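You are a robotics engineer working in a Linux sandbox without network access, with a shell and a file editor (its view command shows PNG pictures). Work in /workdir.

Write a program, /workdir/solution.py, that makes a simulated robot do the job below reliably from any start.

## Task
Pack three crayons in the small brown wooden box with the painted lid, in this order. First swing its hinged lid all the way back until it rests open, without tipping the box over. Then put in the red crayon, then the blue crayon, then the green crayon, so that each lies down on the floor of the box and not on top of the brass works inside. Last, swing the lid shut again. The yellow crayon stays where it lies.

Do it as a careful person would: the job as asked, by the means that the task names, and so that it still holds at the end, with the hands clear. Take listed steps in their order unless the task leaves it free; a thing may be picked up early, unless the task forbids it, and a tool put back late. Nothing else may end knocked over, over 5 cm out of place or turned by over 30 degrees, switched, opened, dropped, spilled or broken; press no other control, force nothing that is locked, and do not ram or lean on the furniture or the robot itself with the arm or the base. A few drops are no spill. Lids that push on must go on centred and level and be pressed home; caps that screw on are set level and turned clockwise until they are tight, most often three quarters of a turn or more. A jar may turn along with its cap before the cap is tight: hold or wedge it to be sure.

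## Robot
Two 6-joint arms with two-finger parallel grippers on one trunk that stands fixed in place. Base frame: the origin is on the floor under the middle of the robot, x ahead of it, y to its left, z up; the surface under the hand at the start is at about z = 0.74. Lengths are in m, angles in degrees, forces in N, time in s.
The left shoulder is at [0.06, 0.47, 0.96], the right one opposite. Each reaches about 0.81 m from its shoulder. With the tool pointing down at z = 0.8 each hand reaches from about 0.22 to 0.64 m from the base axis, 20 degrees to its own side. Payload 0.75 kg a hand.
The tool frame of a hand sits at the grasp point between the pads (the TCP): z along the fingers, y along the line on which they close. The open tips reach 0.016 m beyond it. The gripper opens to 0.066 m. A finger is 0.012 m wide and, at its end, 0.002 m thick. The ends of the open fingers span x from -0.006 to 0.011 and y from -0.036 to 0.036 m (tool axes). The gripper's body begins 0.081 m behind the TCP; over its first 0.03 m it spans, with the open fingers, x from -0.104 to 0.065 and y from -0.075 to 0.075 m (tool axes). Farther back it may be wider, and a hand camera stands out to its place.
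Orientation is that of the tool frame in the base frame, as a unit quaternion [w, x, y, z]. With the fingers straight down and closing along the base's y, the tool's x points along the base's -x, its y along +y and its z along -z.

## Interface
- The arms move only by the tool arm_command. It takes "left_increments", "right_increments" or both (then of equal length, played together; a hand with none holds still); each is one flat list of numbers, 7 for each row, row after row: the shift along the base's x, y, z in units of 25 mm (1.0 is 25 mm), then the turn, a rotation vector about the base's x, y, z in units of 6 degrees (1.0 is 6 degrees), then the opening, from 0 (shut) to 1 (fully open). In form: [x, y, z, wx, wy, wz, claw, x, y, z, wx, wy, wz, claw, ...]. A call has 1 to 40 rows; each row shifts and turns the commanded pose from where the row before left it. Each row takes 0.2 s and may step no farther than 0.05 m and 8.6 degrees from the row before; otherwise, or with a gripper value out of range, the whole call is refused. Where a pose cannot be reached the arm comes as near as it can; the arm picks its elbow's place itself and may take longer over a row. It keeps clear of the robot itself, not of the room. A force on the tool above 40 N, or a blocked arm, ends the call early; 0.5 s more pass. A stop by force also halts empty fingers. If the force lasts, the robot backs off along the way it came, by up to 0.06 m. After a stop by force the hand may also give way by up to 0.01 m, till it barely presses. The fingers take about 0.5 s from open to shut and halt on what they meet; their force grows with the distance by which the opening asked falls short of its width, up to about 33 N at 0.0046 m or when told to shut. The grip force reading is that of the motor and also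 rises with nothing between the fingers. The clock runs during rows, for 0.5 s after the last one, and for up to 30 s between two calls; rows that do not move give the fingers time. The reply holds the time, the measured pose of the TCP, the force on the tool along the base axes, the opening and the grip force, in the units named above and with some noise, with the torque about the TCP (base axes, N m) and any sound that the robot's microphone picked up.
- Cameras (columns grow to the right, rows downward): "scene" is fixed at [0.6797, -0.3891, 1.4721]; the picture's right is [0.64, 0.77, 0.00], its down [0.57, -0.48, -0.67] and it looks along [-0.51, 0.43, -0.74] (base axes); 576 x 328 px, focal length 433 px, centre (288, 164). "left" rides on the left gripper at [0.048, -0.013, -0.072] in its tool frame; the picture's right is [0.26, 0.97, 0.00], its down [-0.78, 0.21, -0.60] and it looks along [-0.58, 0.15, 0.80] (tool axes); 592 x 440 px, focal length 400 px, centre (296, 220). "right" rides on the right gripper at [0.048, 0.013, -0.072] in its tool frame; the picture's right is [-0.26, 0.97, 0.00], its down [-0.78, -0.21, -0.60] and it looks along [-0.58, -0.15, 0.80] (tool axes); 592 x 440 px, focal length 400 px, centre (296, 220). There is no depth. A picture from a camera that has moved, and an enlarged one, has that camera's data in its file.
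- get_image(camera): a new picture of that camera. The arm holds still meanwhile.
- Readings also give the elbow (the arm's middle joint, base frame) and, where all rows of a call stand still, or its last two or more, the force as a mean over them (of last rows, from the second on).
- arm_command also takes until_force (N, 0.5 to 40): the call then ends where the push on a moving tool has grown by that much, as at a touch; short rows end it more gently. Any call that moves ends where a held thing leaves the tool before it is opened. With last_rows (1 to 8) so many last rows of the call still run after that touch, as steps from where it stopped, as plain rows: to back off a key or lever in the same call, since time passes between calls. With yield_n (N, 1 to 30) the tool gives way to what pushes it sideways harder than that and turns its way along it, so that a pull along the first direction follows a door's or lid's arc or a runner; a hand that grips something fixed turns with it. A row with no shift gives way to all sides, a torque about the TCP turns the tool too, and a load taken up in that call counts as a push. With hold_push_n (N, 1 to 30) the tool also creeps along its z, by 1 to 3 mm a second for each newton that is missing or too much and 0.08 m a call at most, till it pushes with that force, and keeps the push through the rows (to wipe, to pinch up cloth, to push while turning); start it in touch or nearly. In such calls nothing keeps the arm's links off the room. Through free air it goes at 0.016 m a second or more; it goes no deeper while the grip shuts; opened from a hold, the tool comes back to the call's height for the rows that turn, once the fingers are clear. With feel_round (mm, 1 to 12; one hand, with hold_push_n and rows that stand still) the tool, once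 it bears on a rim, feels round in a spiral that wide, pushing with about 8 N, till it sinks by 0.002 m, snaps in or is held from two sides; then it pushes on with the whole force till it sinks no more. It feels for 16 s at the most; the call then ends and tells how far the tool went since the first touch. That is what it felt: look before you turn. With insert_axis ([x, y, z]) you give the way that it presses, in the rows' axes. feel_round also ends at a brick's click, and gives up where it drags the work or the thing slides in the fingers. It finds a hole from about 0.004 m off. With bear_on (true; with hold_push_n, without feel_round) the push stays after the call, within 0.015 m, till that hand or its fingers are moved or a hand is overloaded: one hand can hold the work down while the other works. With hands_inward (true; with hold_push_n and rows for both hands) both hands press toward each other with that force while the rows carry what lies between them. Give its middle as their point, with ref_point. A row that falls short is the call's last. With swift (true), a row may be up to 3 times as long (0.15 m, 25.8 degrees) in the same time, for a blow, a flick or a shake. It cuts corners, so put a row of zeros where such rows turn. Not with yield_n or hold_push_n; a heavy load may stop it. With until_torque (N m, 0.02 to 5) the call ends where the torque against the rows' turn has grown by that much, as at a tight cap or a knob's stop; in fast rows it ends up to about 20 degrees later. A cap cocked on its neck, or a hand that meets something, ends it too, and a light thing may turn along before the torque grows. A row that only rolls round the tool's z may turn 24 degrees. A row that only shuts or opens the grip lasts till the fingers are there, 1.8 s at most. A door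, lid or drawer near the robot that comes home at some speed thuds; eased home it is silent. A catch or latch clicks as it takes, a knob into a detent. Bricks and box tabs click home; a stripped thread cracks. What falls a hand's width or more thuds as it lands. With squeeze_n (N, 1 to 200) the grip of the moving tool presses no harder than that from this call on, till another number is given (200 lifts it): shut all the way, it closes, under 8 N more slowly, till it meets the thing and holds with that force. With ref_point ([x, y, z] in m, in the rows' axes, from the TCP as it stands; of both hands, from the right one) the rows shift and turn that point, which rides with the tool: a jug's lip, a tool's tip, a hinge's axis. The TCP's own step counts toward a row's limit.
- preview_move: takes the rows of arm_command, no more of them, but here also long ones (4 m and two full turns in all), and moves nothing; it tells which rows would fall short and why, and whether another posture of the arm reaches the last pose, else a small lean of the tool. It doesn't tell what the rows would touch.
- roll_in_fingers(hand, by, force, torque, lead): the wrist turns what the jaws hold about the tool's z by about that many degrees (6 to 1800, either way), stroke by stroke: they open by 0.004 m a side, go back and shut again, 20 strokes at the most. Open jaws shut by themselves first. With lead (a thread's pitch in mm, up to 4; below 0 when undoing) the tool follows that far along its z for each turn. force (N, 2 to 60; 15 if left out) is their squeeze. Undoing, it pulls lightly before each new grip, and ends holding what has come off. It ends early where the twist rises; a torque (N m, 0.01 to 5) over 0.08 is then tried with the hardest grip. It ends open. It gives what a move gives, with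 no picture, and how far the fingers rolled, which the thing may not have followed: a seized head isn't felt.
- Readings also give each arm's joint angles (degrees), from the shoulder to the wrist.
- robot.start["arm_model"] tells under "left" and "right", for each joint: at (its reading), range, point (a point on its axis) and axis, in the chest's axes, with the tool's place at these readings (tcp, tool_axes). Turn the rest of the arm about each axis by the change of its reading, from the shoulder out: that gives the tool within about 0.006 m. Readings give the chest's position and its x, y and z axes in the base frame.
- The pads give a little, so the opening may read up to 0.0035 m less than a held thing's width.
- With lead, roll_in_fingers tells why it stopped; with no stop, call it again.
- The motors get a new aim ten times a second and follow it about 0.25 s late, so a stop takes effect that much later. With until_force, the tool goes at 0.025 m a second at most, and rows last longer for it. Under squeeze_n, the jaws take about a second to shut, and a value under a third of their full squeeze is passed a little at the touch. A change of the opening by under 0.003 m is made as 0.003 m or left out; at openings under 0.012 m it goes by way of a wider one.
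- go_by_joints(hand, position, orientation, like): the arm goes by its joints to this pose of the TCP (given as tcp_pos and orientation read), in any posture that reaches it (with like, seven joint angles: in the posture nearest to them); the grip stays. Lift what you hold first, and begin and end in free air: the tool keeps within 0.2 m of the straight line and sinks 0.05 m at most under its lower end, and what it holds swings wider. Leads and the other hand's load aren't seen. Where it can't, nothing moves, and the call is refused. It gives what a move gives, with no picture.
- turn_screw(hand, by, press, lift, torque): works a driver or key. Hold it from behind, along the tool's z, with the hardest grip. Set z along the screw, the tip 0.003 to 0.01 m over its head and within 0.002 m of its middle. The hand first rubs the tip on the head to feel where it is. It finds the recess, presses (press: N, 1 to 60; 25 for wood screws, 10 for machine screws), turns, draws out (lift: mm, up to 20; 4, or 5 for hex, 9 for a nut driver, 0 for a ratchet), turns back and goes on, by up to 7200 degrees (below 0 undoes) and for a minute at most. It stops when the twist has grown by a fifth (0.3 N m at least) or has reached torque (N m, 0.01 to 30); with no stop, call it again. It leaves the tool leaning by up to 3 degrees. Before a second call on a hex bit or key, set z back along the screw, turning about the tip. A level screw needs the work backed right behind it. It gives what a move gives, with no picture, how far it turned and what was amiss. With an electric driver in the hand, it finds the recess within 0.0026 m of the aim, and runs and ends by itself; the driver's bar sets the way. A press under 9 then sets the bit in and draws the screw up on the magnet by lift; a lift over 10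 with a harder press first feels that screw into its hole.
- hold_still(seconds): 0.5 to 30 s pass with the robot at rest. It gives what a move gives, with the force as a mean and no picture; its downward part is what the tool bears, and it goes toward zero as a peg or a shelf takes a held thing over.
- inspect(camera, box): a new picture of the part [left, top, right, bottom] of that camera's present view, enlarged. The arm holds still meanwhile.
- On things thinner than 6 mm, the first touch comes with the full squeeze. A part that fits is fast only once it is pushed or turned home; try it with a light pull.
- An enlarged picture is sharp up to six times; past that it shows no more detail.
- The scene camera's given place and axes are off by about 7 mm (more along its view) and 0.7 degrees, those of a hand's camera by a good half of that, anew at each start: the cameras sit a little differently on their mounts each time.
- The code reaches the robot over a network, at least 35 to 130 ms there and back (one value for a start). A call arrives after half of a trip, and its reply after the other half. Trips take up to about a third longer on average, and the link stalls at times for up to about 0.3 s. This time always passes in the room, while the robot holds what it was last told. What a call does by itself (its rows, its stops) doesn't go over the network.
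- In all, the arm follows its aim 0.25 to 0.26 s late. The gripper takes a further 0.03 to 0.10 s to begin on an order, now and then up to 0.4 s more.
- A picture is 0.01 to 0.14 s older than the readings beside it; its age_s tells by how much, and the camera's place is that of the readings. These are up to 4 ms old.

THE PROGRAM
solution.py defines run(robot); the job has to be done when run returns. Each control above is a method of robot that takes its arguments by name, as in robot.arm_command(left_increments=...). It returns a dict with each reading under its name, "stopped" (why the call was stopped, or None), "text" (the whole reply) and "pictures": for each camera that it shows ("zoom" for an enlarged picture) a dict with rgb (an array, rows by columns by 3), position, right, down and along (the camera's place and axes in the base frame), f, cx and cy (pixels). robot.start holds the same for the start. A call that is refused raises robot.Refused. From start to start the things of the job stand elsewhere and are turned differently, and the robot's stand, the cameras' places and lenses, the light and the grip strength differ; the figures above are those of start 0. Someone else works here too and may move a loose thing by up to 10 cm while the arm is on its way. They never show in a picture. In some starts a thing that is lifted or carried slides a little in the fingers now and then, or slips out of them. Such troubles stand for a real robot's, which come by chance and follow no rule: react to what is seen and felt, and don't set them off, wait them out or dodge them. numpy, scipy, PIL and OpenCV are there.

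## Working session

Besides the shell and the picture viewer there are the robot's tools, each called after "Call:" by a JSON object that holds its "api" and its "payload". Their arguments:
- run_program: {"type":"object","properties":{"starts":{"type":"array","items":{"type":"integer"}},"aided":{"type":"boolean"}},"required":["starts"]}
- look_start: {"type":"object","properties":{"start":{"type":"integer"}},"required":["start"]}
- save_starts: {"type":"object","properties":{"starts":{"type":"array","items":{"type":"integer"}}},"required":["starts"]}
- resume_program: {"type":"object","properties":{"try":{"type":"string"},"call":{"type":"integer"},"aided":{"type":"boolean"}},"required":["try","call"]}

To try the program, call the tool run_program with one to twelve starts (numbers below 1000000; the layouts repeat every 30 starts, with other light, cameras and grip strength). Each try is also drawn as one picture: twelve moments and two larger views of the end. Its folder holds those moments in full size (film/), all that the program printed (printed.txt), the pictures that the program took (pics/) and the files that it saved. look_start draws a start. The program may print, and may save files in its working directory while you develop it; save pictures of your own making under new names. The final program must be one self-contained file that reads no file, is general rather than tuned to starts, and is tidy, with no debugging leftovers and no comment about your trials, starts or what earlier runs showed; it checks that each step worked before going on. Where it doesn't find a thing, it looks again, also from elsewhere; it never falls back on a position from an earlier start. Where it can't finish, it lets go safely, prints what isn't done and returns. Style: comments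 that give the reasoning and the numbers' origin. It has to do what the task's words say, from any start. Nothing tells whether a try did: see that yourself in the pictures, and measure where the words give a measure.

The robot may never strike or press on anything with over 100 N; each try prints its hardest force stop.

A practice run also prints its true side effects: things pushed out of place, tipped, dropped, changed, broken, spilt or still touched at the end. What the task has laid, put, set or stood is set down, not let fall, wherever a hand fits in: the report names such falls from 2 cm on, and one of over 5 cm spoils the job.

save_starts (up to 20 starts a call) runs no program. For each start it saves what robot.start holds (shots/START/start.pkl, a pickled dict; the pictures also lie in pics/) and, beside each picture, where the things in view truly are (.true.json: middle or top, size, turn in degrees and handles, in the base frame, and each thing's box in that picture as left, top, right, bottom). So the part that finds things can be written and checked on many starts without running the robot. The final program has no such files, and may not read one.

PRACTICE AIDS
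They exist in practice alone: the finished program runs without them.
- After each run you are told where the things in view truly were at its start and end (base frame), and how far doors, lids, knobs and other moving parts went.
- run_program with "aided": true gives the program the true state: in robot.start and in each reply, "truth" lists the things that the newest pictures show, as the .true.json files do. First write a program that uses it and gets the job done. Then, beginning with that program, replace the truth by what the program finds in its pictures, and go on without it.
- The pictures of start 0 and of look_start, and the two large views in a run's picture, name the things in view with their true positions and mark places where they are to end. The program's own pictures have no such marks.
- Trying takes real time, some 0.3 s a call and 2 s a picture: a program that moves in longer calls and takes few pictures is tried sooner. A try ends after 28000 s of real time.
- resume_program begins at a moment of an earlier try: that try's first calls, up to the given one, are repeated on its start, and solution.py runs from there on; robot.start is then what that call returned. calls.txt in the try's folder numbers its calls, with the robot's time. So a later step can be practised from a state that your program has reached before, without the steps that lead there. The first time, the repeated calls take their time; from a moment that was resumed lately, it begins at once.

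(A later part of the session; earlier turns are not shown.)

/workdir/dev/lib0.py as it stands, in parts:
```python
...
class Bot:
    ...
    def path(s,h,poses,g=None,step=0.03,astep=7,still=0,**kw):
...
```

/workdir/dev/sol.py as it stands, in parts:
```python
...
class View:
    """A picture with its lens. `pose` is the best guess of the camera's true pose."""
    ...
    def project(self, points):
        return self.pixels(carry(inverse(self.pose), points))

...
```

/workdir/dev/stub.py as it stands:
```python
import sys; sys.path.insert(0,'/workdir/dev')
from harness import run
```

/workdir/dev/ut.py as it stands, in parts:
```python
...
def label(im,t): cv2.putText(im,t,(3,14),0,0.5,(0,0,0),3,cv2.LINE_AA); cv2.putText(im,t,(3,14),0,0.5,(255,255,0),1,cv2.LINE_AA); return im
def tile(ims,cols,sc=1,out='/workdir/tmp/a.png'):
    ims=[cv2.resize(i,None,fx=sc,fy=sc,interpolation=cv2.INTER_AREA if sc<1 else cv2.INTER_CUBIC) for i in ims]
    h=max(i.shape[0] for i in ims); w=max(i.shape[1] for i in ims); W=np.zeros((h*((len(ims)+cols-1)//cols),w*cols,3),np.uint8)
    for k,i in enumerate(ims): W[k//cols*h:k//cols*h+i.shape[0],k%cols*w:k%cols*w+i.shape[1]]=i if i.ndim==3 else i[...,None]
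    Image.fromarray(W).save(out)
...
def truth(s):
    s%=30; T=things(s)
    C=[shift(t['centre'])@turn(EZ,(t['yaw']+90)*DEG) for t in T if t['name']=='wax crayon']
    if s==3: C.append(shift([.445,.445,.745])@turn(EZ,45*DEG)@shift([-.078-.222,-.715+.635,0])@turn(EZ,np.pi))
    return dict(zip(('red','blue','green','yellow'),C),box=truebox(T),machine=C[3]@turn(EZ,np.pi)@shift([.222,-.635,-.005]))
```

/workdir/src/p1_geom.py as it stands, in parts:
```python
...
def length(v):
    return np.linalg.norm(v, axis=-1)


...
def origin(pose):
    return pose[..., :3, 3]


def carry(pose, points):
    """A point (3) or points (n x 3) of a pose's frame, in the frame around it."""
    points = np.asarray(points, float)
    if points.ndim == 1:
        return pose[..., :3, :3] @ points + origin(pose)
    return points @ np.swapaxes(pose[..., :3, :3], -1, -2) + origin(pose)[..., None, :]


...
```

Call:
{"api": "run_program", "payload": {"starts": [30,31,32,33,34,35]}}

```text
start 30: the program ran to its end; ended at 552 s after 182 calls; force stops 0; side effects: none; picture: runs/038_start30/film.png
truly, at the start (base frame, m): music box lid middle [0.454, 0.03, 0.816], turned to -0.0 degrees (shut 0.0, open 100.0); wax crayon middle [0.328, -0.197, 0.745], turned 22.0 degrees; music box middle [0.455, 0.031, 0.775], turned -37.0 degrees; wax crayon middle [0.321, 0.222, 0.745], turned 128.0 degrees; wax crayon middle [0.278, 0.091, 0.745], turned -180.0 degrees; sewing run button middle [0.505, -0.21, 0.93], slid to -0.0 (shut 0.0, open 0.003); presser foot middle [0.571, -0.164, 0.858], slid to 0.0003 (shut 0.0, open 0.016); sewing machine middle [0.552, -0.315, 0.876], turned -90.0 degrees; music box crank middle [0.542, -0.013, 0.769], turned to -0.0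 degrees (shut 0.0, open 360.0); bobbin winder middle [0.56, -0.44, 1.014], slid to 0.0 (shut 0.0, open 0.02); wax crayon middle [0.33, 0.32, 0.745], turned 90.0 degrees; wool ball middle [0.483, 0.324, 0.764], turned 91.0 degrees; sewing machine switch middle [0.456, -0.465, 0.77], turned to -10.0 degrees (shut -10.0, open 10.0)
truly, at the end (base frame, m): music box lid middle [0.459, 0.033, 0.816], turned to -0.0 degrees (shut 0.0, open 100.0); music box middle [0.46, 0.034, 0.775], turned -37.0 degrees; stitch dial middle [0.485, -0.465, 0.9], turned to 0.0 degrees (shut 0.0, open 180.0); bobbin winder middle [0.56, -0.44, 1.014], slid to 0.0 (shut 0.0, open 0.02); sewing hand wheel middle [0.56, -0.534, 0.945], turned to 0.0 degrees (shut 0.0, open 360.0); sewing run button middle [0.505, -0.21, 0.93], slid to -0.0 (shut 0.0, open 0.003); sewing machine middle [0.552, -0.315, 0.876], turned -90.0 degrees; sewing machine switch middle [0.456, -0.465, 0.77], turned to -10.0 degrees (shut -10.0, open 10.0); cotton reel middle [0.39, -0.6, 0.762], turned 90.0 degrees; sewing needle bar middle [0.554, -0.205, 0.875], slid to 0.0004 (shut 0.0, open 0.022); cotton reel middle [0.44, -0.6, 0.762], turned 90.0 degrees; cotton reel middle [0.49, -0.6, 0.762], turned 90.0 degrees; presser foot middle [0.571, -0.164, 0.858], slid to 0.0003 (shut 0.0, open 0.016); cotton reel middle [0.54, -0.6, 0.762], turned 90.0 degrees
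truly, parts that move: music box lid turns from 0 (shut) to 100 (open) degrees: -0 at the start, -0 to 100 on the way, -0 at the end; sewing run button slides from 0 (shut) to 3 (open) mm: -0 at the start, -0 to -0 on the way, -0 at the end; presser foot slides from 0 (shut) to 16 (open) mm: 0.3 at the start, 0.3 to 0.3 on the way, 0.3 at the end; music box crank turns from 0 (shut) to 360 (open) degrees: -0 at the start, -0 to -0 on the way, -0 at the end; bobbin winder slides from 0 (shut) to 20 (open) mm: 0 at the start, 0 to 0 on the way, 0 at the end; sewing machine switch turns from -10 (shut) to 10 (open) degrees: -10 at the start, -10 to -10 on the way, -10 at the end; wool winder crank turns from 0 (shut) to 360 (open) degrees: 0 at the start, 0 to 0 on the way, 0 at the end; winder cone turns from 0 (shut) to 360 (open) degrees: 0 at the start, 0 to 0 on the way, 0 at the end
Done: open the lid
Done: pack the red crayon
Done: pack the blue crayon
Done: pack the green crayon
Done: shut the lid

start 31: the program ran to its end; ended at 652 s after 211 calls; force stops 0; side effects: none; picture: runs/038_start31/film.png
truly, at the start (base frame, m): music box lid middle [0.522, -0.011, 0.816], turned to -0.0 degrees (shut 0.0, open 100.0); wax crayon middle [0.275, -0.161, 0.745], turned -21.0 degrees; music box middle [0.522, -0.012, 0.775], turned 171.0 degrees; wax crayon middle [0.342, 0.138, 0.745], turned -107.0 degrees; wax crayon middle [0.382, -0.08, 0.745], turned 162.0 degrees; wax crayon middle [0.38, 0.27, 0.745], turned 90.0 degrees; music box crank middle [0.424, -0.014, 0.769], turned to -0.0 degrees (shut 0.0, open 360.0); sewing run button middle [0.555, -0.26, 0.93], slid to -0.0 (shut 0.0, open 0.003); wool ball middle [0.533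, 0.274, 0.764], turned 91.0 degrees; wool ball middle [0.532, 0.368, 0.767], turned 90.0 degrees; sewing needle bar middle [0.604, -0.255, 0.875], slid to 0.0004 (shut 0.0, open 0.022); presser foot middle [0.621, -0.214, 0.858], slid to 0.0003 (shut 0.0, open 0.016)
truly, at the end (base frame, m): music box lid middle [0.526, -0.019, 0.816], turned to -0.0 degrees (shut 0.0, open 100.0); music box middle [0.526, -0.02, 0.775], turned 173.0 degrees; stitch dial middle [0.535, -0.515, 0.9], turned to 0.0 degrees (shut 0.0, open 180.0); sewing hand wheel middle [0.61, -0.584, 0.945], turned to 0.0 degrees (shut 0.0, open 360.0); sewing machine middle [0.602, -0.365, 0.876], turned -90.0 degrees; sewing machine switch middle [0.506, -0.515, 0.77], turned to -10.0 degrees (shut -10.0, open 10.0); sewing needle bar middle [0.604, -0.255, 0.875], slid to 0.0004 (shut 0.0, open 0.022); wool ball middle [0.533, 0.274, 0.764], turned 91.0 degrees; cotton reel middle [0.44, -0.65, 0.762], turned 90.0 degrees; cotton reel middle [0.49, -0.65, 0.762], turned 90.0 degrees; presser foot middle [0.621, -0.214, 0.858], slid to 0.0003 (shut 0.0, open 0.016)
truly, parts that move: music box lid turns from 0 (shut) to 100 (open) degrees: -0 at the start, -0 to 100 on the way, -0 at the end; music box crank turns from 0 (shut) to 360 (open) degrees: -0 at the start, -0.2 to -0 on the way, -0.2 at the end; sewing run button slides from 0 (shut) to 3 (open) mm: -0 at the start, -0 to -0 on the way, -0 at the end; sewing needle bar slides from 0 (shut) to 22 (open) mm: 0.4 at the start, 0.4 to 0.4 on the way, 0.4 at the end; presser foot slides from 0 (shut) to 16 (open) mm: 0.3 at the start, 0.3 to 0.3 on the way, 0.3 at the end; wool winder crank turns from 0 (shut) to 360 (open) degrees: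 0 at the start, 0 to 0 on the way, 0 at the end; stitch dial turns from 0 (shut) to 180 (open) degrees: 0 at the start, 0 to 0 on the way, 0 at the end; bobbin winder slides from 0 (shut) to 20 (open) mm: 0 at the start, 0 to 0 on the way, 0 at the end
Done: open the lid
Done: pack the red crayon
Done: pack the blue crayon
Done: pack the green crayon
Done: shut the lid

start 32: the program ran to its end; ended at 561 s after 188 calls; force stops 0; side effects: none; picture: runs/038_start32/film.png
truly, at the start (base frame, m): music box lid middle [0.425, -0.006, 0.816], turned to -0.0 degrees (shut 0.0, open 100.0); wax crayon middle [0.322, -0.229, 0.745], turned 45.0 degrees; music box middle [0.426, -0.006, 0.775], turned -77.0 degrees; wax crayon middle [0.299, 0.152, 0.745], turned -78.0 degrees; wax crayon middle [0.319, -0.09, 0.745], turned 159.0 degrees; sewing run button middle [0.505, -0.31, 0.93], slid to -0.0 (shut 0.0, open 0.003); wax crayon middle [0.33, 0.22, 0.745], turned 90.0 degrees; wool ball middle [0.483, 0.224, 0.764], turned 91.0 degrees; presser foot middle [0.571, -0.264, 0.858], slid to 0.0003 (shut 0.0, open 0.016); music box crank middle [0.466, -0.095, 0.769], turned to -0.0 degrees (shut 0.0, open 360.0); wool ball middle [0.481, 0.318, 0.767], turned 90.0 degrees
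truly, at the end (base frame, m): music box lid middle [0.426, -0.004, 0.816], turned to -0.0 degrees (shut 0.0, open 100.0); wax crayon middle [0.389, -0.021, 0.765], turned -166.0 degrees; music box middle [0.428, -0.004, 0.775], turned -76.0 degrees; wax crayon middle [0.468, 0.007, 0.765], turned 13.0 degrees; wax crayon middle [0.41, 0.06, 0.765], turned 104.0 degrees; sewing run button middle [0.505, -0.31, 0.93], slid to -0.0 (shut 0.0, open 0.003); bobbin winder middle [0.56, -0.54, 1.014], slid to 0.0 (shut 0.0, open 0.02); stitch dial middle [0.485, -0.565, 0.9], turned to 0.0 degrees (shut 0.0, open 180.0); sewing machine middle [0.553, -0.415, 0.876], turned -90.0 degrees; cotton patch middle [0.37, 0.5, 0.74], its own corners [[0.27, 0.6, 0.74], [0.27, 0.4, 0.74], [0.47, 0.4, 0.74], [0.47, 0.6, 0.74]], 100% lying open; sewing machine switch middle [0.456, -0.565, 0.77], turned to -10.0 degrees (shut -10.0, open 10.0); presser foot middle [0.571, -0.264, 0.858], slid to 0.0003 (shut 0.0, open 0.016); wool ball middle [0.481, 0.318, 0.767], turned 90.0 degrees; wax crayon middle [0.33, 0.22, 0.745], turned 90.0 degrees; wool ball middle [0.483, 0.224, 0.764], turned 91.0 degrees; cotton reel middle [0.39, -0.7, 0.762], turned 90.0 degrees
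truly, parts that move: music box lid turns from 0 (shut) to 100 (open) degrees: -0 at the start, -0 to 100 on the way, -0 at the end; sewing run button slides from 0 (shut) to 3 (open) mm: -0 at the start, -0 to -0 on the way, -0 at the end; presser foot slides from 0 (shut) to 16 (open) mm: 0.3 at the start, 0.3 to 0.3 on the way, 0.3 at the end; music box crank turns from 0 (shut) to 360 (open) degrees: -0 at the start, -0.1 to -0 on the way, -0.1 at the end; wool winder crank turns from 0 (shut) to 360 (open) degrees: 0 at the start, 0 to 0 on the way, 0 at the end; winder cone turns from 0 (shut) to 360 (open) degrees: 0 at the start, 0 to 0 on the way, 0 at the end; bobbin winder slides from 0 (shut) to 20 (open) mm: 0 at the start, 0 to 0 on the way, 0 at the end; sewing machine switch turns from -10 (shut) to 10 (open) degrees: -10 at the start, -10 to -10 on the way, -10 at the end
Done: open the lid
Done: pack the red crayon
Setback: the blue crayon has slid in the fingers
Done: pack the blue crayon
Done: pack the green crayon
Done: shut the lid

start 33: the program ran to its end; ended at 586 s after 205 calls; force stops 0; side effects: none; picture: runs/038_start33/film.png
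truly, at the start (base frame, m): music box lid middle [0.644, 0.166, 0.816], turned to -0.0 degrees (shut 0.0, open 100.0); wax crayon middle [0.522, -0.209, 0.745], turned -145.0 degrees; music box middle [0.644, 0.168, 0.775], turned -5.0 degrees; wax crayon middle [0.343, 0.101, 0.745], turned 32.0 degrees; wax crayon middle [0.455, -0.066, 0.745], turned -73.0 degrees; wax crayon middle [0.29, 0.177, 0.745], turned 135.0 degrees; wool ball middle [0.396, 0.288, 0.764], turned 136.0 degrees; wool ball middle [0.328, 0.353, 0.767], turned 135.0 degrees; winder cone middle [0.445, 0.445, 0.825], turned to 0.0 degrees (shut 0.0, open 360.0); wool winder crank middle [0.37, 0.448, 0.795], turned to 0.0 degrees (shut 0.0, open 360.0); wool winder middle [0.484, 0.407, 0.765], turned -45.0 degrees
truly, at the end (base frame, m): music box lid middle [0.647, 0.174, 0.816], turned to -0.0 degrees (shut 0.0, open 100.0); wax crayon middle [0.629, 0.137, 0.765], turned 77.0 degrees; music box middle [0.647, 0.175, 0.775], turned -13.0 degrees; wool winder middle [0.484, 0.407, 0.765], turned -45.0 degrees; wax crayon middle [0.29, 0.177, 0.745], turned 135.0 degrees
truly, parts that move: music box lid turns from 0 (shut) to 100 (open) degrees: -0 at the start, -0 to 100 on the way, -0 at the end; winder cone turns from 0 (shut) to 360 (open) degrees: 0 at the start, 0 to 0 on the way, 0 at the end; wool winder crank turns from 0 (shut) to 360 (open) degrees: 0 at the start, 0 to 0 on the way, 0 at the end; lantern switch turns from -10 (shut) to 10 (open) degrees: -10 at the start, -10 to -10 on the way, -10 at the end; presser foot slides from 0 (shut) to 16 (open) mm: 0.3 at the start, 0.3 to 0.3 on the way, 0.3 at the end; music box crank turns from 0 (shut) to 360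 (open) degrees: -0 at the start, -0 to -0 on the way, -0 at the end; sewing needle bar slides from 0 (shut) to 22 (open) mm: 0.4 at the start, 0.4 to 0.4 on the way, 0.4 at the end; sewing run button slides from 0 (shut) to 3 (open) mm: -0 at the start, -0 to -0 on the way, -0 at the end
Done: open the lid
Done: pack the red crayon
Done: pack the blue crayon
Done: pack the green crayon
Done: shut the lid

start 34: the program ran to its end; ended at 555 s after 186 calls; force stops 0; side effects: none; picture: runs/038_start34/film.png
truly, at the start (base frame, m): music box lid middle [0.447, 0.082, 0.816], turned to -0.0 degrees (shut 0.0, open 100.0); wax crayon middle [0.398, -0.167, 0.745], turned 112.0 degrees; music box middle [0.447, 0.083, 0.775], turned 3.0 degrees; wax crayon middle [0.314, 0.154, 0.745], turned -17.0 degrees; wax crayon middle [0.381, -0.013, 0.745], turned -67.0 degrees; wool ball middle [0.533, 0.274, 0.764], turned 91.0 degrees; wax crayon middle [0.38, 0.27, 0.745], turned 90.0 degrees; wool ball middle [0.531, 0.368, 0.767], turned 90.0 degrees; winder cone middle [0.68, 0.35, 0.825], turned to 0.0 degrees (shut 0.0, open 360.0); wool winder crank middle [0.628, 0.405, 0.795], turned to 0.0 degrees (shut 0.0, open 360.0); music box crank middle [0.542, 0.105, 0.769], turned to -0.0 degrees (shut 0.0, open 360.0); sewing run button middle [0.555, -0.26, 0.93], slid to -0.0 (shut 0.0, open 0.003); wool winder middle [0.68, 0.295, 0.765], turned -90.0 degrees; cotton patch middle [0.42, 0.55, 0.74], its own corners [[0.32, 0.65, 0.74], [0.32, 0.45, 0.74], [0.52, 0.45, 0.74], [0.52, 0.65, 0.74]], 100% lying open; sewing needle bar middle [0.604, -0.255, 0.875], slid to 0.0004 (shut 0.0, open 0.022); presser foot middle [0.621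, -0.214, 0.858], slid to 0.0003 (shut 0.0, open 0.016)
truly, at the end (base frame, m): music box lid middle [0.445, 0.084, 0.816], turned to -0.0 degrees (shut 0.0, open 100.0); music box middle [0.445, 0.085, 0.775], turned 1.0 degrees; wax crayon middle [0.378, 0.083, 0.765], turned -179.0 degrees; stitch dial middle [0.535, -0.515, 0.9], turned to 0.0 degrees (shut 0.0, open 180.0); sewing run button middle [0.555, -0.26, 0.93], slid to -0.0 (shut 0.0, open 0.003); wax crayon middle [0.38, 0.27, 0.745], turned 90.0 degrees; sewing hand wheel middle [0.61, -0.583, 0.945], turned to 0.0 degrees (shut 0.0, open 360.0); sewing machine middle [0.603, -0.365, 0.876], turned -90.0 degrees; cotton patch middle [0.42, 0.55, 0.74], its own corners [[0.32, 0.65, 0.74], [0.32, 0.45, 0.74], [0.52, 0.45, 0.74], [0.52, 0.65, 0.74]], 100% lying open; sewing machine switch middle [0.506, -0.515, 0.77], turned to -10.0 degrees (shut -10.0, open 10.0); wool ball middle [0.531, 0.368, 0.767], turned 90.0 degrees; wool ball middle [0.533, 0.274, 0.764], turned 91.0 degrees; cotton reel middle [0.44, -0.65, 0.762], turned 90.0 degrees; wool winder crank middle [0.628, 0.405, 0.795], turned to 0.0 degrees (shut 0.0, open 360.0)
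truly, parts that move: music box lid turns from 0 (shut) to 100 (open) degrees: -0 at the start, -0 to 100 on the way, -0 at the end; winder cone turns from 0 (shut) to 360 (open) degrees: 0 at the start, 0 to 0 on the way, 0 at the end; wool winder crank turns from 0 (shut) to 360 (open) degrees: 0 at the start, 0 to 0 on the way, 0 at the end; music box crank turns from 0 (shut) to 360 (open) degrees: -0 at the start, -0 to -0 on the way, -0 at the end; sewing run button slides from 0 (shut) to 3 (open) mm: -0 at the start, -0 to -0 on the way, -0 at the end; sewing needle bar slides from 0 (shut) to 22 (open) mm: 0.4 at the start, 0.4 to 0.4 on the way, 0.4 at the end; presser foot slides from 0 (shut) to 16 (open) mm: 0.3 at the start, 0.3 to 0.3 on the way, 0.3 at the end; stitch dial turns from 0 (shut) to 180 (open) degrees: 0 at the start, 0 to 0 on the way, 0 at the end
Done: open the lid
Done: pack the red crayon
Done: pack the blue crayon
Done: pack the green crayon
Done: shut the lid

start 35: the program ran to its end; ended at 597 s after 200 calls; force stops 0; side effects: none; picture: runs/038_start35/film.png
truly, at the start (base frame, m): music box lid middle [0.485, 0.069, 0.816], turned to -0.0 degrees (shut 0.0, open 100.0); wax crayon middle [0.359, -0.199, 0.745], turned 155.0 degrees; music box middle [0.486, 0.068, 0.775], turned -157.0 degrees; wax crayon middle [0.327, 0.205, 0.745], turned -9.0 degrees; wax crayon middle [0.313, 0.119, 0.745], turned -65.0 degrees; sewing run button middle [0.555, -0.26, 0.93], slid to -0.0 (shut 0.0, open 0.003); music box crank middle [0.405, 0.013, 0.769], turned to -0.0 degrees (shut 0.0, open 360.0); wax crayon middle [0.38, 0.27, 0.745], turned 90.0 degrees; wool ball middle [0.533, 0.274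, 0.764], turned 91.0 degrees; sewing needle bar middle [0.604, -0.255, 0.875], slid to 0.0004 (shut 0.0, open 0.022); presser foot middle [0.621, -0.214, 0.858], slid to 0.0003 (shut 0.0, open 0.016); wool ball middle [0.531, 0.368, 0.767], turned 90.0 degrees; winder cone middle [0.68, 0.35, 0.825], turned to 0.0 degrees (shut 0.0, open 360.0); wool winder crank middle [0.628, 0.405, 0.795], turned to 0.0 degrees (shut 0.0, open 360.0); wool winder middle [0.68, 0.295, 0.765], turned -90.0 degrees; sewing machine middle [0.603, -0.365, 0.876], turned -90.0 degrees
truly, at the end (base frame, m): music box lid middle [0.489, 0.066, 0.816], turned to -0.0 degrees (shut 0.0, open 100.0); wax crayon middle [0.467, 0.1, 0.765], turned 113.0 degrees; music box middle [0.489, 0.065, 0.775], turned -157.0 degrees; wax crayon middle [0.503, 0.026, 0.765], turned 113.0 degrees; wax crayon middle [0.55, 0.093, 0.765], turned 23.0 degrees; stitch dial middle [0.535, -0.515, 0.9], turned to 0.0 degrees (shut 0.0, open 180.0); sewing hand wheel middle [0.61, -0.583, 0.945], turned to 0.0 degrees (shut 0.0, open 360.0); sewing machine middle [0.603, -0.365, 0.876], turned -90.0 degrees; wax crayon middle [0.38, 0.27, 0.745], turned 90.0 degrees; sewing machine switch middle [0.506, -0.515, 0.77], turned to -10.0 degrees (shut -10.0, open 10.0); cotton patch middle [0.42, 0.55, 0.74], its own corners [[0.32, 0.65, 0.74], [0.32, 0.45, 0.74], [0.52, 0.45, 0.74], [0.52, 0.65, 0.74]], 100% lying open; wool ball middle [0.531, 0.368, 0.767], turned 90.0 degrees; cotton reel middle [0.44, -0.65, 0.762], turned 90.0 degrees; wool ball middle [0.533, 0.274, 0.764], turned 91.0 degrees; wool winder crank middle [0.628, 0.405, 0.795], turned to 0.0 degrees (shut 0.0, open 360.0)
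truly, parts that move: music box lid turns from 0 (shut) to 100 (open) degrees: -0 at the start, -0 to 100 on the way, -0 at the end; sewing run button slides from 0 (shut) to 3 (open) mm: -0 at the start, -0 to -0 on the way, -0 at the end; music box crank turns from 0 (shut) to 360 (open) degrees: -0 at the start, -0 to -0 on the way, -0 at the end; sewing needle bar slides from 0 (shut) to 22 (open) mm: 0.4 at the start, 0.4 to 0.4 on the way, 0.4 at the end; presser foot slides from 0 (shut) to 16 (open) mm: 0.3 at the start, 0.3 to 0.3 on the way, 0.3 at the end; winder cone turns from 0 (shut) to 360 (open) degrees: 0 at the start, 0 to 0 on the way, 0 at the end; wool winder crank turns from 0 (shut) to 360 (open) degrees: 0 at the start, 0 to 0 on the way, 0 at the end; stitch dial turns from 0 (shut) to 180 (open) degrees: 0 at the start, 0 to 0 on the way, 0 at the end
Done: open the lid
Done: pack the red crayon
Done: pack the blue crayon
Done: pack the green crayon
Done: shut the lid
```

```bash
cd /workdir; ls runs/038_start30 runs/038_start30/film; tail -5 runs/038_start30/calls.txt | cut -c1-200; ls runs/038_start30/pics | grep png | tail -8; cat runs/038_start30/pics/$(ls runs/038_start30/pics | grep json | tail -1) | tr -d ' \n' | cut -c1-600; cat dev/ut.py
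```

```text
runs/038_start30:
calls.txt
film
film.png
pics
printed.txt
solution.py

runs/038_start30/film:
00_0s.png
01_13s.png
02_60s.png
03_84s.png
04_117s.png
05_157s.png
06_204s.png
07_267s.png
08_323s.png
09_381s.png
10_479s.png
11_552s.png
178 537.1 s arm_command
179 537.2 s get_image
180 540.9 s arm_command
181 541.0 s get_image
182 552.2 s arm_command
171_zoom.png
173_zoom.png
198_left.png
200_left.png
204_zoom.png
206_zoom.png
214_left.png
216_left.png
{"position":[0.4813,0.1734,1.0567],"right":[0.7161,-0.6426,0.2726],"down":[-0.6803,-0.5552,0.4783],"along":[-0.156,-0.528,-0.8348],"f":400.4,"cx":296.0,"cy":220.0,"age_s":0.019}
import sys; sys.path.insert(0,'/workdir/dev')
import sol
from sol import *
import pickle,json,time
from PIL import Image
np.set_printoptions(suppress=True,linewidth=220,precision=4)
def readpose(o,h):
    w,x,y,z=o[h+'_orientation']; T=shift(o[h+'_tcp_pos']); T[:3,:3]=Rotation.from_quat([x,y,z,w]).as_matrix(); return T
def things(s): return json.load(open(f'/workdir/shots/{s}/pics/000_scene.true.json'))['things']
def truebox(T):
    b=[t for t in T if t['name']=='music box'][0]
    return shift([*b['centre'][:2],0.74])@turn(EZ,b['yaw']*DEG)
def draw(view,outline,x,im=None,col=None):
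    if im is None: im=np.clip(view.rgb,0,255).astype(np.uint8).copy()
    place,n,k,w=outline(x); uv=view.pixels(place(x))
    for p,kk in zip(uv,k): cv2.circle(im,tuple((p*16).astype(int)),14,col or [(255,0,255),(0,255,255),(0,0,255),(255,0,0),(0,255,0),(0,255,0),(0,255,0),(255,0,255),(255,255,0)][kk],-1,cv2.LINE_AA,4)
    return im
def label(im,t): cv2.putText(im,t,(3,14),0,0.5,(0,0,0),3,cv2.LINE_AA); cv2.putText(im,t,(3,14),0,0.5,(255,255,0),1,cv2.LINE_AA); return im
def tile(ims,cols,sc=1,out='/workdir/tmp/a.png'):
    ims=[cv2.resize(i,None,fx=sc,fy=sc,interpolation=cv2.INTER_AREA if sc<1 else cv2.INTER_CUBIC) for i in ims]
    h=max(i.shape[0] for i in ims); w=max(i.shape[1] for i in ims); W=np.zeros((h*((len(ims)+cols-1)//cols),w*cols,3),np.uint8)
    for k,i in enumerate(ims): W[k//cols*h:k//cols*h+i.shape[0],k%cols*w:k%cols*w+i.shape[1]]=i if i.ndim==3 else i[...,None]
    Image.fromarray(W).save(out)
def start(s): return pickle.load(open(f'/workdir/shots/{s}/start.pkl','rb'))
def truth(s):
    s%=30; T=things(s)
    C=[shift(t['centre'])@turn(EZ,(t['yaw']+90)*DEG) for t in T if t['name']=='wax crayon']
    if s==3: C.append(shift([.445,.445,.745])@turn(EZ,45*DEG)@shift([-.078-.222,-.715+.635,0])@turn(EZ,np.pi))
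    return dict(zip(('red','blue','green','yellow'),C),box=truebox(T),machine=C[3]@turn(EZ,np.pi)@shift([.222,-.635,-.005]))
```

```bash
cd /workdir; cat > dev/fin.py <<'E'
from ut import *
import glob,os
ims=[]
for d in sorted(glob.glob('/workdir/runs/'+sys.argv[1]+'*'),key=lambda d:int(d.split('start')[-1])):
    s=int(d.split('start')[-1]); P=sorted(glob.glob(d+'/pics/*.png'),key=lambda p:int(os.path.basename(p).split('_')[0])); B=truth(s)['box']; c=[]
    z=[i for i,p in enumerate(P) if 'zoom' in p]
    for p in P[:z[-1]][::-1]:
        if 'zoom' in p or 'scene' in p: continue
        j=json.load(open(p[:-3]+'json')); j['rgb']=np.array(Image.open(p).convert('RGB')); v=View(j,'left')
        m=carry(B,[0,0,.04]); uv=v.project(m); h=int(.115*v.f/length(m-origin(v.pose)))
        c.append(label(cv2.resize(cv2.getRectSubPix(j['rgb'],(2*h,2*h),tuple(map(float,uv))),(250,250),interpolation=cv2.INTER_AREA),f'{s} '+os.path.basename(p)[:-4]))
        if len(c)==int(sys.argv[2]): break
    ims+=c
tile(ims,int(sys.argv[3]))
E
python dev/fin.py 038 2 4
```

```text
(no output)
```

View /workdir/tmp/a.png

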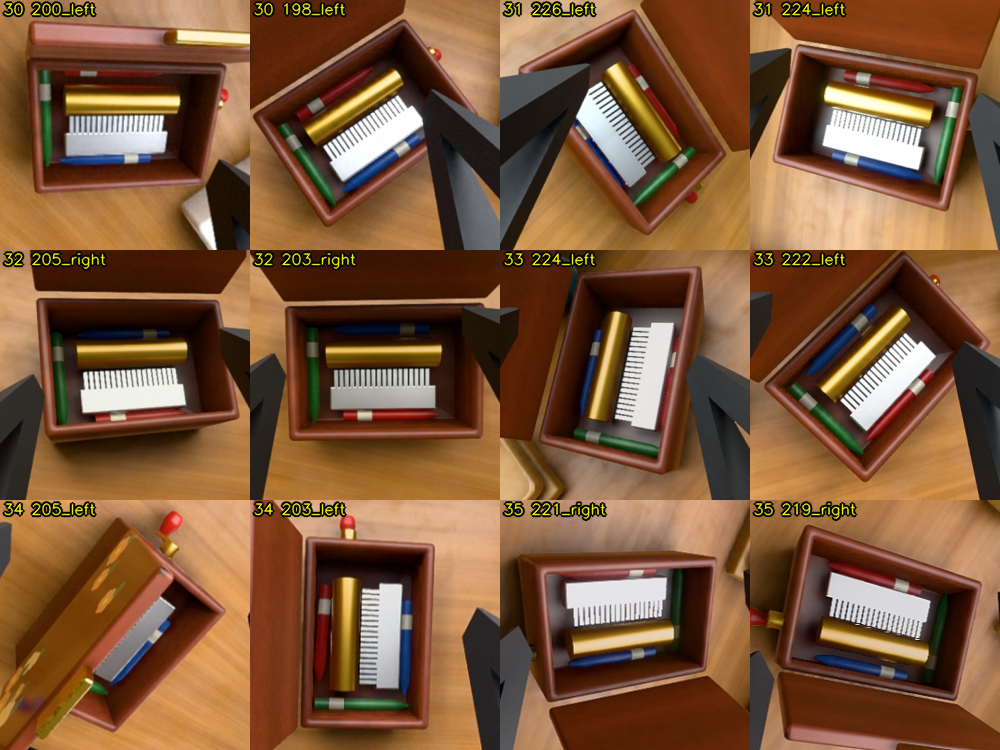

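```bash
cd /workdir; cp solution.py tmp/solution_v1.py; cp dev/stub.py solution.py
```

```text
(no output)
```

Call:
{"api": "run_program", "payload": {"starts": [126,427,728,1029,1330,1631,1932,2233,2534,2835,3136,3437], "aided": true}}

```text
start 126: the program ran to its end; ended at 599 s after 203 calls; force stops 0; side effects: none; picture: runs/039_start126/film.png
truly, at the start (base frame, m): music box lid middle [0.505, -0.005, 0.816], turned to -0.0 degrees (shut 0.0, open 100.0); wax crayon middle [0.291, -0.102, 0.745], turned 46.0 degrees; music box middle [0.505, -0.004, 0.775], turned 5.0 degrees; wax crayon middle [0.331, 0.094, 0.745], turned -167.0 degrees; wax crayon middle [0.414, 0.146, 0.745], turned -43.0 degrees; sewing run button middle [0.555, -0.26, 0.93], slid to -0.0 (shut 0.0, open 0.003); wax crayon middle [0.38, 0.27, 0.745], turned 90.0 degrees; presser foot middle [0.621, -0.214, 0.858], slid to 0.0003 (shut 0.0, open 0.016)
truly, at the end (base frame, m): music box lid middle [0.505, -0.006, 0.816], turned to -0.0 degrees (shut 0.0, open 100.0); wax crayon middle [0.5, 0.036, 0.765], turned 96.0 degrees; music box middle [0.505, -0.005, 0.775], turned 6.0 degrees; wax crayon middle [0.439, -0.013, 0.765], turned -174.0 degrees; stitch dial middle [0.535, -0.515, 0.9], turned to 0.0 degrees (shut 0.0, open 180.0); sewing hand wheel middle [0.61, -0.584, 0.945], turned to 0.0 degrees (shut 0.0, open 360.0); wax crayon middle [0.38, 0.27, 0.745], turned 90.0 degrees; sewing machine middle [0.602, -0.365, 0.876], turned -90.0 degrees; cotton patch middle [0.42, 0.55, 0.74], its own corners [[0.32, 0.65, 0.74], [0.32, 0.45, 0.74], [0.52, 0.45, 0.74], [0.52, 0.65, 0.74]], 100% lying open; sewing machine switch middle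 [0.506, -0.515, 0.77], turned to -10.0 degrees (shut -10.0, open 10.0); wool ball middle [0.532, 0.368, 0.767], turned 90.0 degrees; cotton reel middle [0.44, -0.65, 0.762], turned 90.0 degrees; wool ball middle [0.533, 0.274, 0.764], turned 91.0 degrees; cotton reel middle [0.49, -0.65, 0.762], turned 90.0 degrees; wool winder crank middle [0.628, 0.405, 0.795], turned to 0.0 degrees (shut 0.0, open 360.0)
truly, parts that move: music box lid turns from 0 (shut) to 100 (open) degrees: -0 at the start, -0 to 100 on the way, -0 at the end; sewing run button slides from 0 (shut) to 3 (open) mm: -0 at the start, -0 to -0 on the way, -0 at the end; presser foot slides from 0 (shut) to 16 (open) mm: 0.3 at the start, 0.3 to 0.3 on the way, 0.3 at the end; wool winder crank turns from 0 (shut) to 360 (open) degrees: 0 at the start, 0 to 0 on the way, 0 at the end; stitch dial turns from 0 (shut) to 180 (open) degrees: 0 at the start, 0 to 0 on the way, 0 at the end; bobbin winder slides from 0 (shut) to 20 (open) mm: 0 at the start, 0 to 0 on the way, 0 at the end; sewing hand wheel turns from 0 (shut) to 360 (open) degrees: 0 at the start, 0 to 0 on the way, 0 at the end; sewing machine switch turns from -10 (shut) to 10 (open) degrees: -10 at the start, -10 to -10 on the way, -10 at the end
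calls 204 cpu 161

start 427: the program ran to its end; ended at 595 s after 203 calls; force stops 0; side effects: none; picture: runs/039_start427/film.png
truly, at the start (base frame, m): music box lid middle [0.53, 0.019, 0.816], turned to -0.0 degrees (shut 0.0, open 100.0); wax crayon middle [0.245, -0.082, 0.745], turned -24.0 degrees; music box middle [0.53, 0.018, 0.775], turned 177.0 degrees; wax crayon middle [0.33, 0.116, 0.745], turned -106.0 degrees; wax crayon middle [0.247, 0.016, 0.745], turned -79.0 degrees; sewing run button middle [0.505, -0.21, 0.93], slid to -0.0 (shut 0.0, open 0.003); presser foot middle [0.571, -0.164, 0.858], slid to 0.0003 (shut 0.0, open 0.016); music box crank middle [0.433, 0.006, 0.769], turned to -0.0 degrees (shut 0.0, open 360.0); wax crayon middle [0.33, 0.32, 0.745], turned 90.0 degrees; wool ball middle [0.483, 0.324, 0.764], turned 91.0 degrees; sewing machine middle [0.552, -0.315, 0.876], turned -90.0 degrees; bobbin winder middle [0.56, -0.44, 1.014], slid to 0.0 (shut 0.0, open 0.02); wool ball middle [0.482, 0.418, 0.767], turned 90.0 degrees; winder cone middle [0.63, 0.4, 0.825], turned to 0.0 degrees (shut 0.0, open 360.0)
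truly, at the end (base frame, m): music box lid middle [0.531, 0.016, 0.816], turned to -0.0 degrees (shut 0.0, open 100.0); wax crayon middle [0.529, -0.026, 0.765], turned 88.0 degrees; music box middle [0.531, 0.015, 0.775], turned 177.0 degrees; wax crayon middle [0.465, 0.017, 0.765], turned -3.0 degrees; stitch dial middle [0.485, -0.465, 0.9], turned to 0.0 degrees (shut 0.0, open 180.0); bobbin winder middle [0.56, -0.44, 1.014], slid to 0.0 (shut 0.0, open 0.02); sewing hand wheel middle [0.56, -0.534, 0.945], turned to 0.0 degrees (shut 0.0, open 360.0); wax crayon middle [0.33, 0.32, 0.745], turned 90.0 degrees; sewing machine middle [0.552, -0.315, 0.876], turned -90.0 degrees; sewing machine switch middle [0.456, -0.465, 0.77], turned to -10.0 degrees (shut -10.0, open 10.0); cotton reel middle [0.39, -0.6, 0.762], turned 90.0 degrees; cotton reel middle [0.44, -0.6, 0.762], turned 90.0 degrees; cotton reel middle [0.49, -0.6, 0.762], turned 90.0 degrees; presser foot middle [0.571, -0.164, 0.858], slid to 0.0003 (shut 0.0, open 0.016); cotton reel middle [0.54, -0.6, 0.762], turned 90.0 degrees
truly, parts that move: music box lid turns from 0 (shut) to 100 (open) degrees: -0 at the start, -0 to 100 on the way, -0 at the end; sewing run button slides from 0 (shut) to 3 (open) mm: -0 at the start, -0 to -0 on the way, -0 at the end; presser foot slides from 0 (shut) to 16 (open) mm: 0.3 at the start, 0.3 to 0.3 on the way, 0.3 at the end; music box crank turns from 0 (shut) to 360 (open) degrees: -0 at the start, -0 to -0 on the way, 0 at the end; bobbin winder slides from 0 (shut) to 20 (open) mm: 0 at the start, 0 to 0 on the way, 0 at the end; winder cone turns from 0 (shut) to 360 (open) degrees: 0 at the start, 0 to 0 on the way, 0 at the end; sewing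 hand wheel turns from 0 (shut) to 360 (open) degrees: 0 at the start, 0 to 0 on the way, 0 at the end; sewing machine switch turns from -10 (shut) to 10 (open) degrees: -10 at the start, -10 to -10 on the way, -10 at the end
calls 204 cpu 154

start 728: the program ran to its end; ended at 650 s after 218 calls; force stops 0; side effects: none; picture: runs/039_start728/film.png
truly, at the start (base frame, m): music box lid middle [0.455, 0.063, 0.816], turned to -0.0 degrees (shut 0.0, open 100.0); wax crayon middle [0.304, -0.067, 0.745], turned 130.0 degrees; music box middle [0.456, 0.064, 0.775], turned -30.0 degrees; wax crayon middle [0.28, 0.244, 0.745], turned 71.0 degrees; wax crayon middle [0.247, 0.175, 0.745], turned 83.0 degrees; sewing run button middle [0.455, -0.21, 0.93], slid to -0.0 (shut 0.0, open 0.003); presser foot middle [0.521, -0.164, 0.858], slid to 0.0003 (shut 0.0, open 0.016); music box crank middle [0.548, 0.031, 0.769], turned to -0.0 degrees (shut 0.0, open 360.0); wool ball middle [0.433, 0.324, 0.764], turned 91.0 degrees; wax crayon middle [0.28, 0.32, 0.745], turned 90.0 degrees; wool ball middle [0.431, 0.418, 0.767], turned 90.0 degrees; sewing machine middle [0.503, -0.315, 0.876], turned -90.0 degrees; winder cone middle [0.58, 0.4, 0.825], turned to 0.0 degrees (shut 0.0, open 360.0); wool winder crank middle [0.528, 0.455, 0.795], turned to 0.0 degrees (shut 0.0, open 360.0); bobbin winder middle [0.51, -0.44, 1.014], slid to 0.0 (shut 0.0, open 0.02); wool ball middle [0.68, 0.049, 0.767], turned 90.0 degrees
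truly, at the end (base frame, m): music box lid middle [0.457, 0.062, 0.816], turned to -0.0 degrees (shut 0.0, open 100.0); music box middle [0.458, 0.064, 0.775], turned -31.0 degrees; bobbin winder middle [0.51, -0.44, 1.014], slid to 0.0 (shut 0.0, open 0.02); stitch dial middle [0.435, -0.465, 0.9], turned to 0.0 degrees (shut 0.0, open 180.0); sewing hand wheel middle [0.51, -0.533, 0.945], turned to 0.0 degrees (shut 0.0, open 360.0); sewing machine middle [0.503, -0.315, 0.876], turned -90.0 degrees; sewing machine switch middle [0.406, -0.465, 0.77], turned to -10.0 degrees (shut -10.0, open 10.0); wax crayon middle [0.28, 0.32, 0.745], turned 90.0 degrees; wool ball middle [0.433, 0.324, 0.764], turned 91.0 degrees; sewing needle bar middle [0.504, -0.205, 0.875], slid to 0.0004 (shut 0.0, open 0.022); cotton reel middle [0.34, -0.6, 0.762], turned 90.0 degrees; cotton reel middle [0.39, -0.6, 0.762], turned 90.0 degrees; cotton reel middle [0.44, -0.6, 0.762], turned 90.0 degrees; presser foot middle [0.521, -0.164, 0.858], slid to 0.0003 (shut 0.0, open 0.016); cotton reel middle [0.49, -0.6, 0.762], turned 90.0 degrees; wool winder middle [0.58, 0.345, 0.765], turned -90.0 degrees
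truly, parts that move: music box lid turns from 0 (shut) to 100 (open) degrees: -0 at the start, -0 to 100 on the way, -0 at the end; sewing run button slides from 0 (shut) to 3 (open) mm: -0 at the start, -0 to -0 on the way, -0 at the end; presser foot slides from 0 (shut) to 16 (open) mm: 0.3 at the start, 0.3 to 0.3 on the way, 0.3 at the end; music box crank turns from 0 (shut) to 360 (open) degrees: -0 at the start, -0.1 to -0 on the way, -0.1 at the end; winder cone turns from 0 (shut) to 360 (open) degrees: 0 at the start, 0 to 0 on the way, 0 at the end; wool winder crank turns from 0 (shut) to 360 (open) degrees: 0 at the start, 0 to 0 on the way, 0 at the end; bobbin winder slides from 0 (shut) to 20 (open) mm: 0 at the start, 0 to 0 on the way, 0 at the end; stitch dial turns from 0 (shut) to 180 (open) degrees: 0 at the start, 0 to 0 on the way, 0 at the end
Setback: no hand can bring the red crayon into the box
calls 219 cpu 183

start 1029: the program ran to its end; ended at 641 s after 211 calls; force stops 0; side effects: none; picture: runs/039_start1029/film.png
truly, at the start (base frame, m): music box lid middle [0.586, -0.017, 0.816], turned to -0.0 degrees (shut 0.0, open 100.0); wax crayon middle [0.246, -0.242, 0.745], turned 123.0 degrees; music box middle [0.587, -0.018, 0.775], turned -122.0 degrees; wax crayon middle [0.349, 0.162, 0.745], turned 36.0 degrees; wax crayon middle [0.297, 0.039, 0.745], turned -33.0 degrees; wax crayon middle [0.33, 0.22, 0.745], turned 90.0 degrees; wool ball middle [0.483, 0.224, 0.764], turned 91.0 degrees; sewing run button middle [0.505, -0.31, 0.93], slid to -0.0 (shut 0.0, open 0.003); wool ball middle [0.482, 0.318, 0.767], turned 90.0 degrees; winder cone middle [0.63, 0.3, 0.825], turned to 0.0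 degrees (shut 0.0, open 360.0); wool winder crank middle [0.578, 0.355, 0.795], turned to 0.0 degrees (shut 0.0, open 360.0); presser foot middle [0.571, -0.264, 0.858], slid to 0.0003 (shut 0.0, open 0.016); music box crank middle [0.552, -0.109, 0.769], turned to -0.0 degrees (shut 0.0, open 360.0); wool winder middle [0.63, 0.245, 0.765], turned -90.0 degrees
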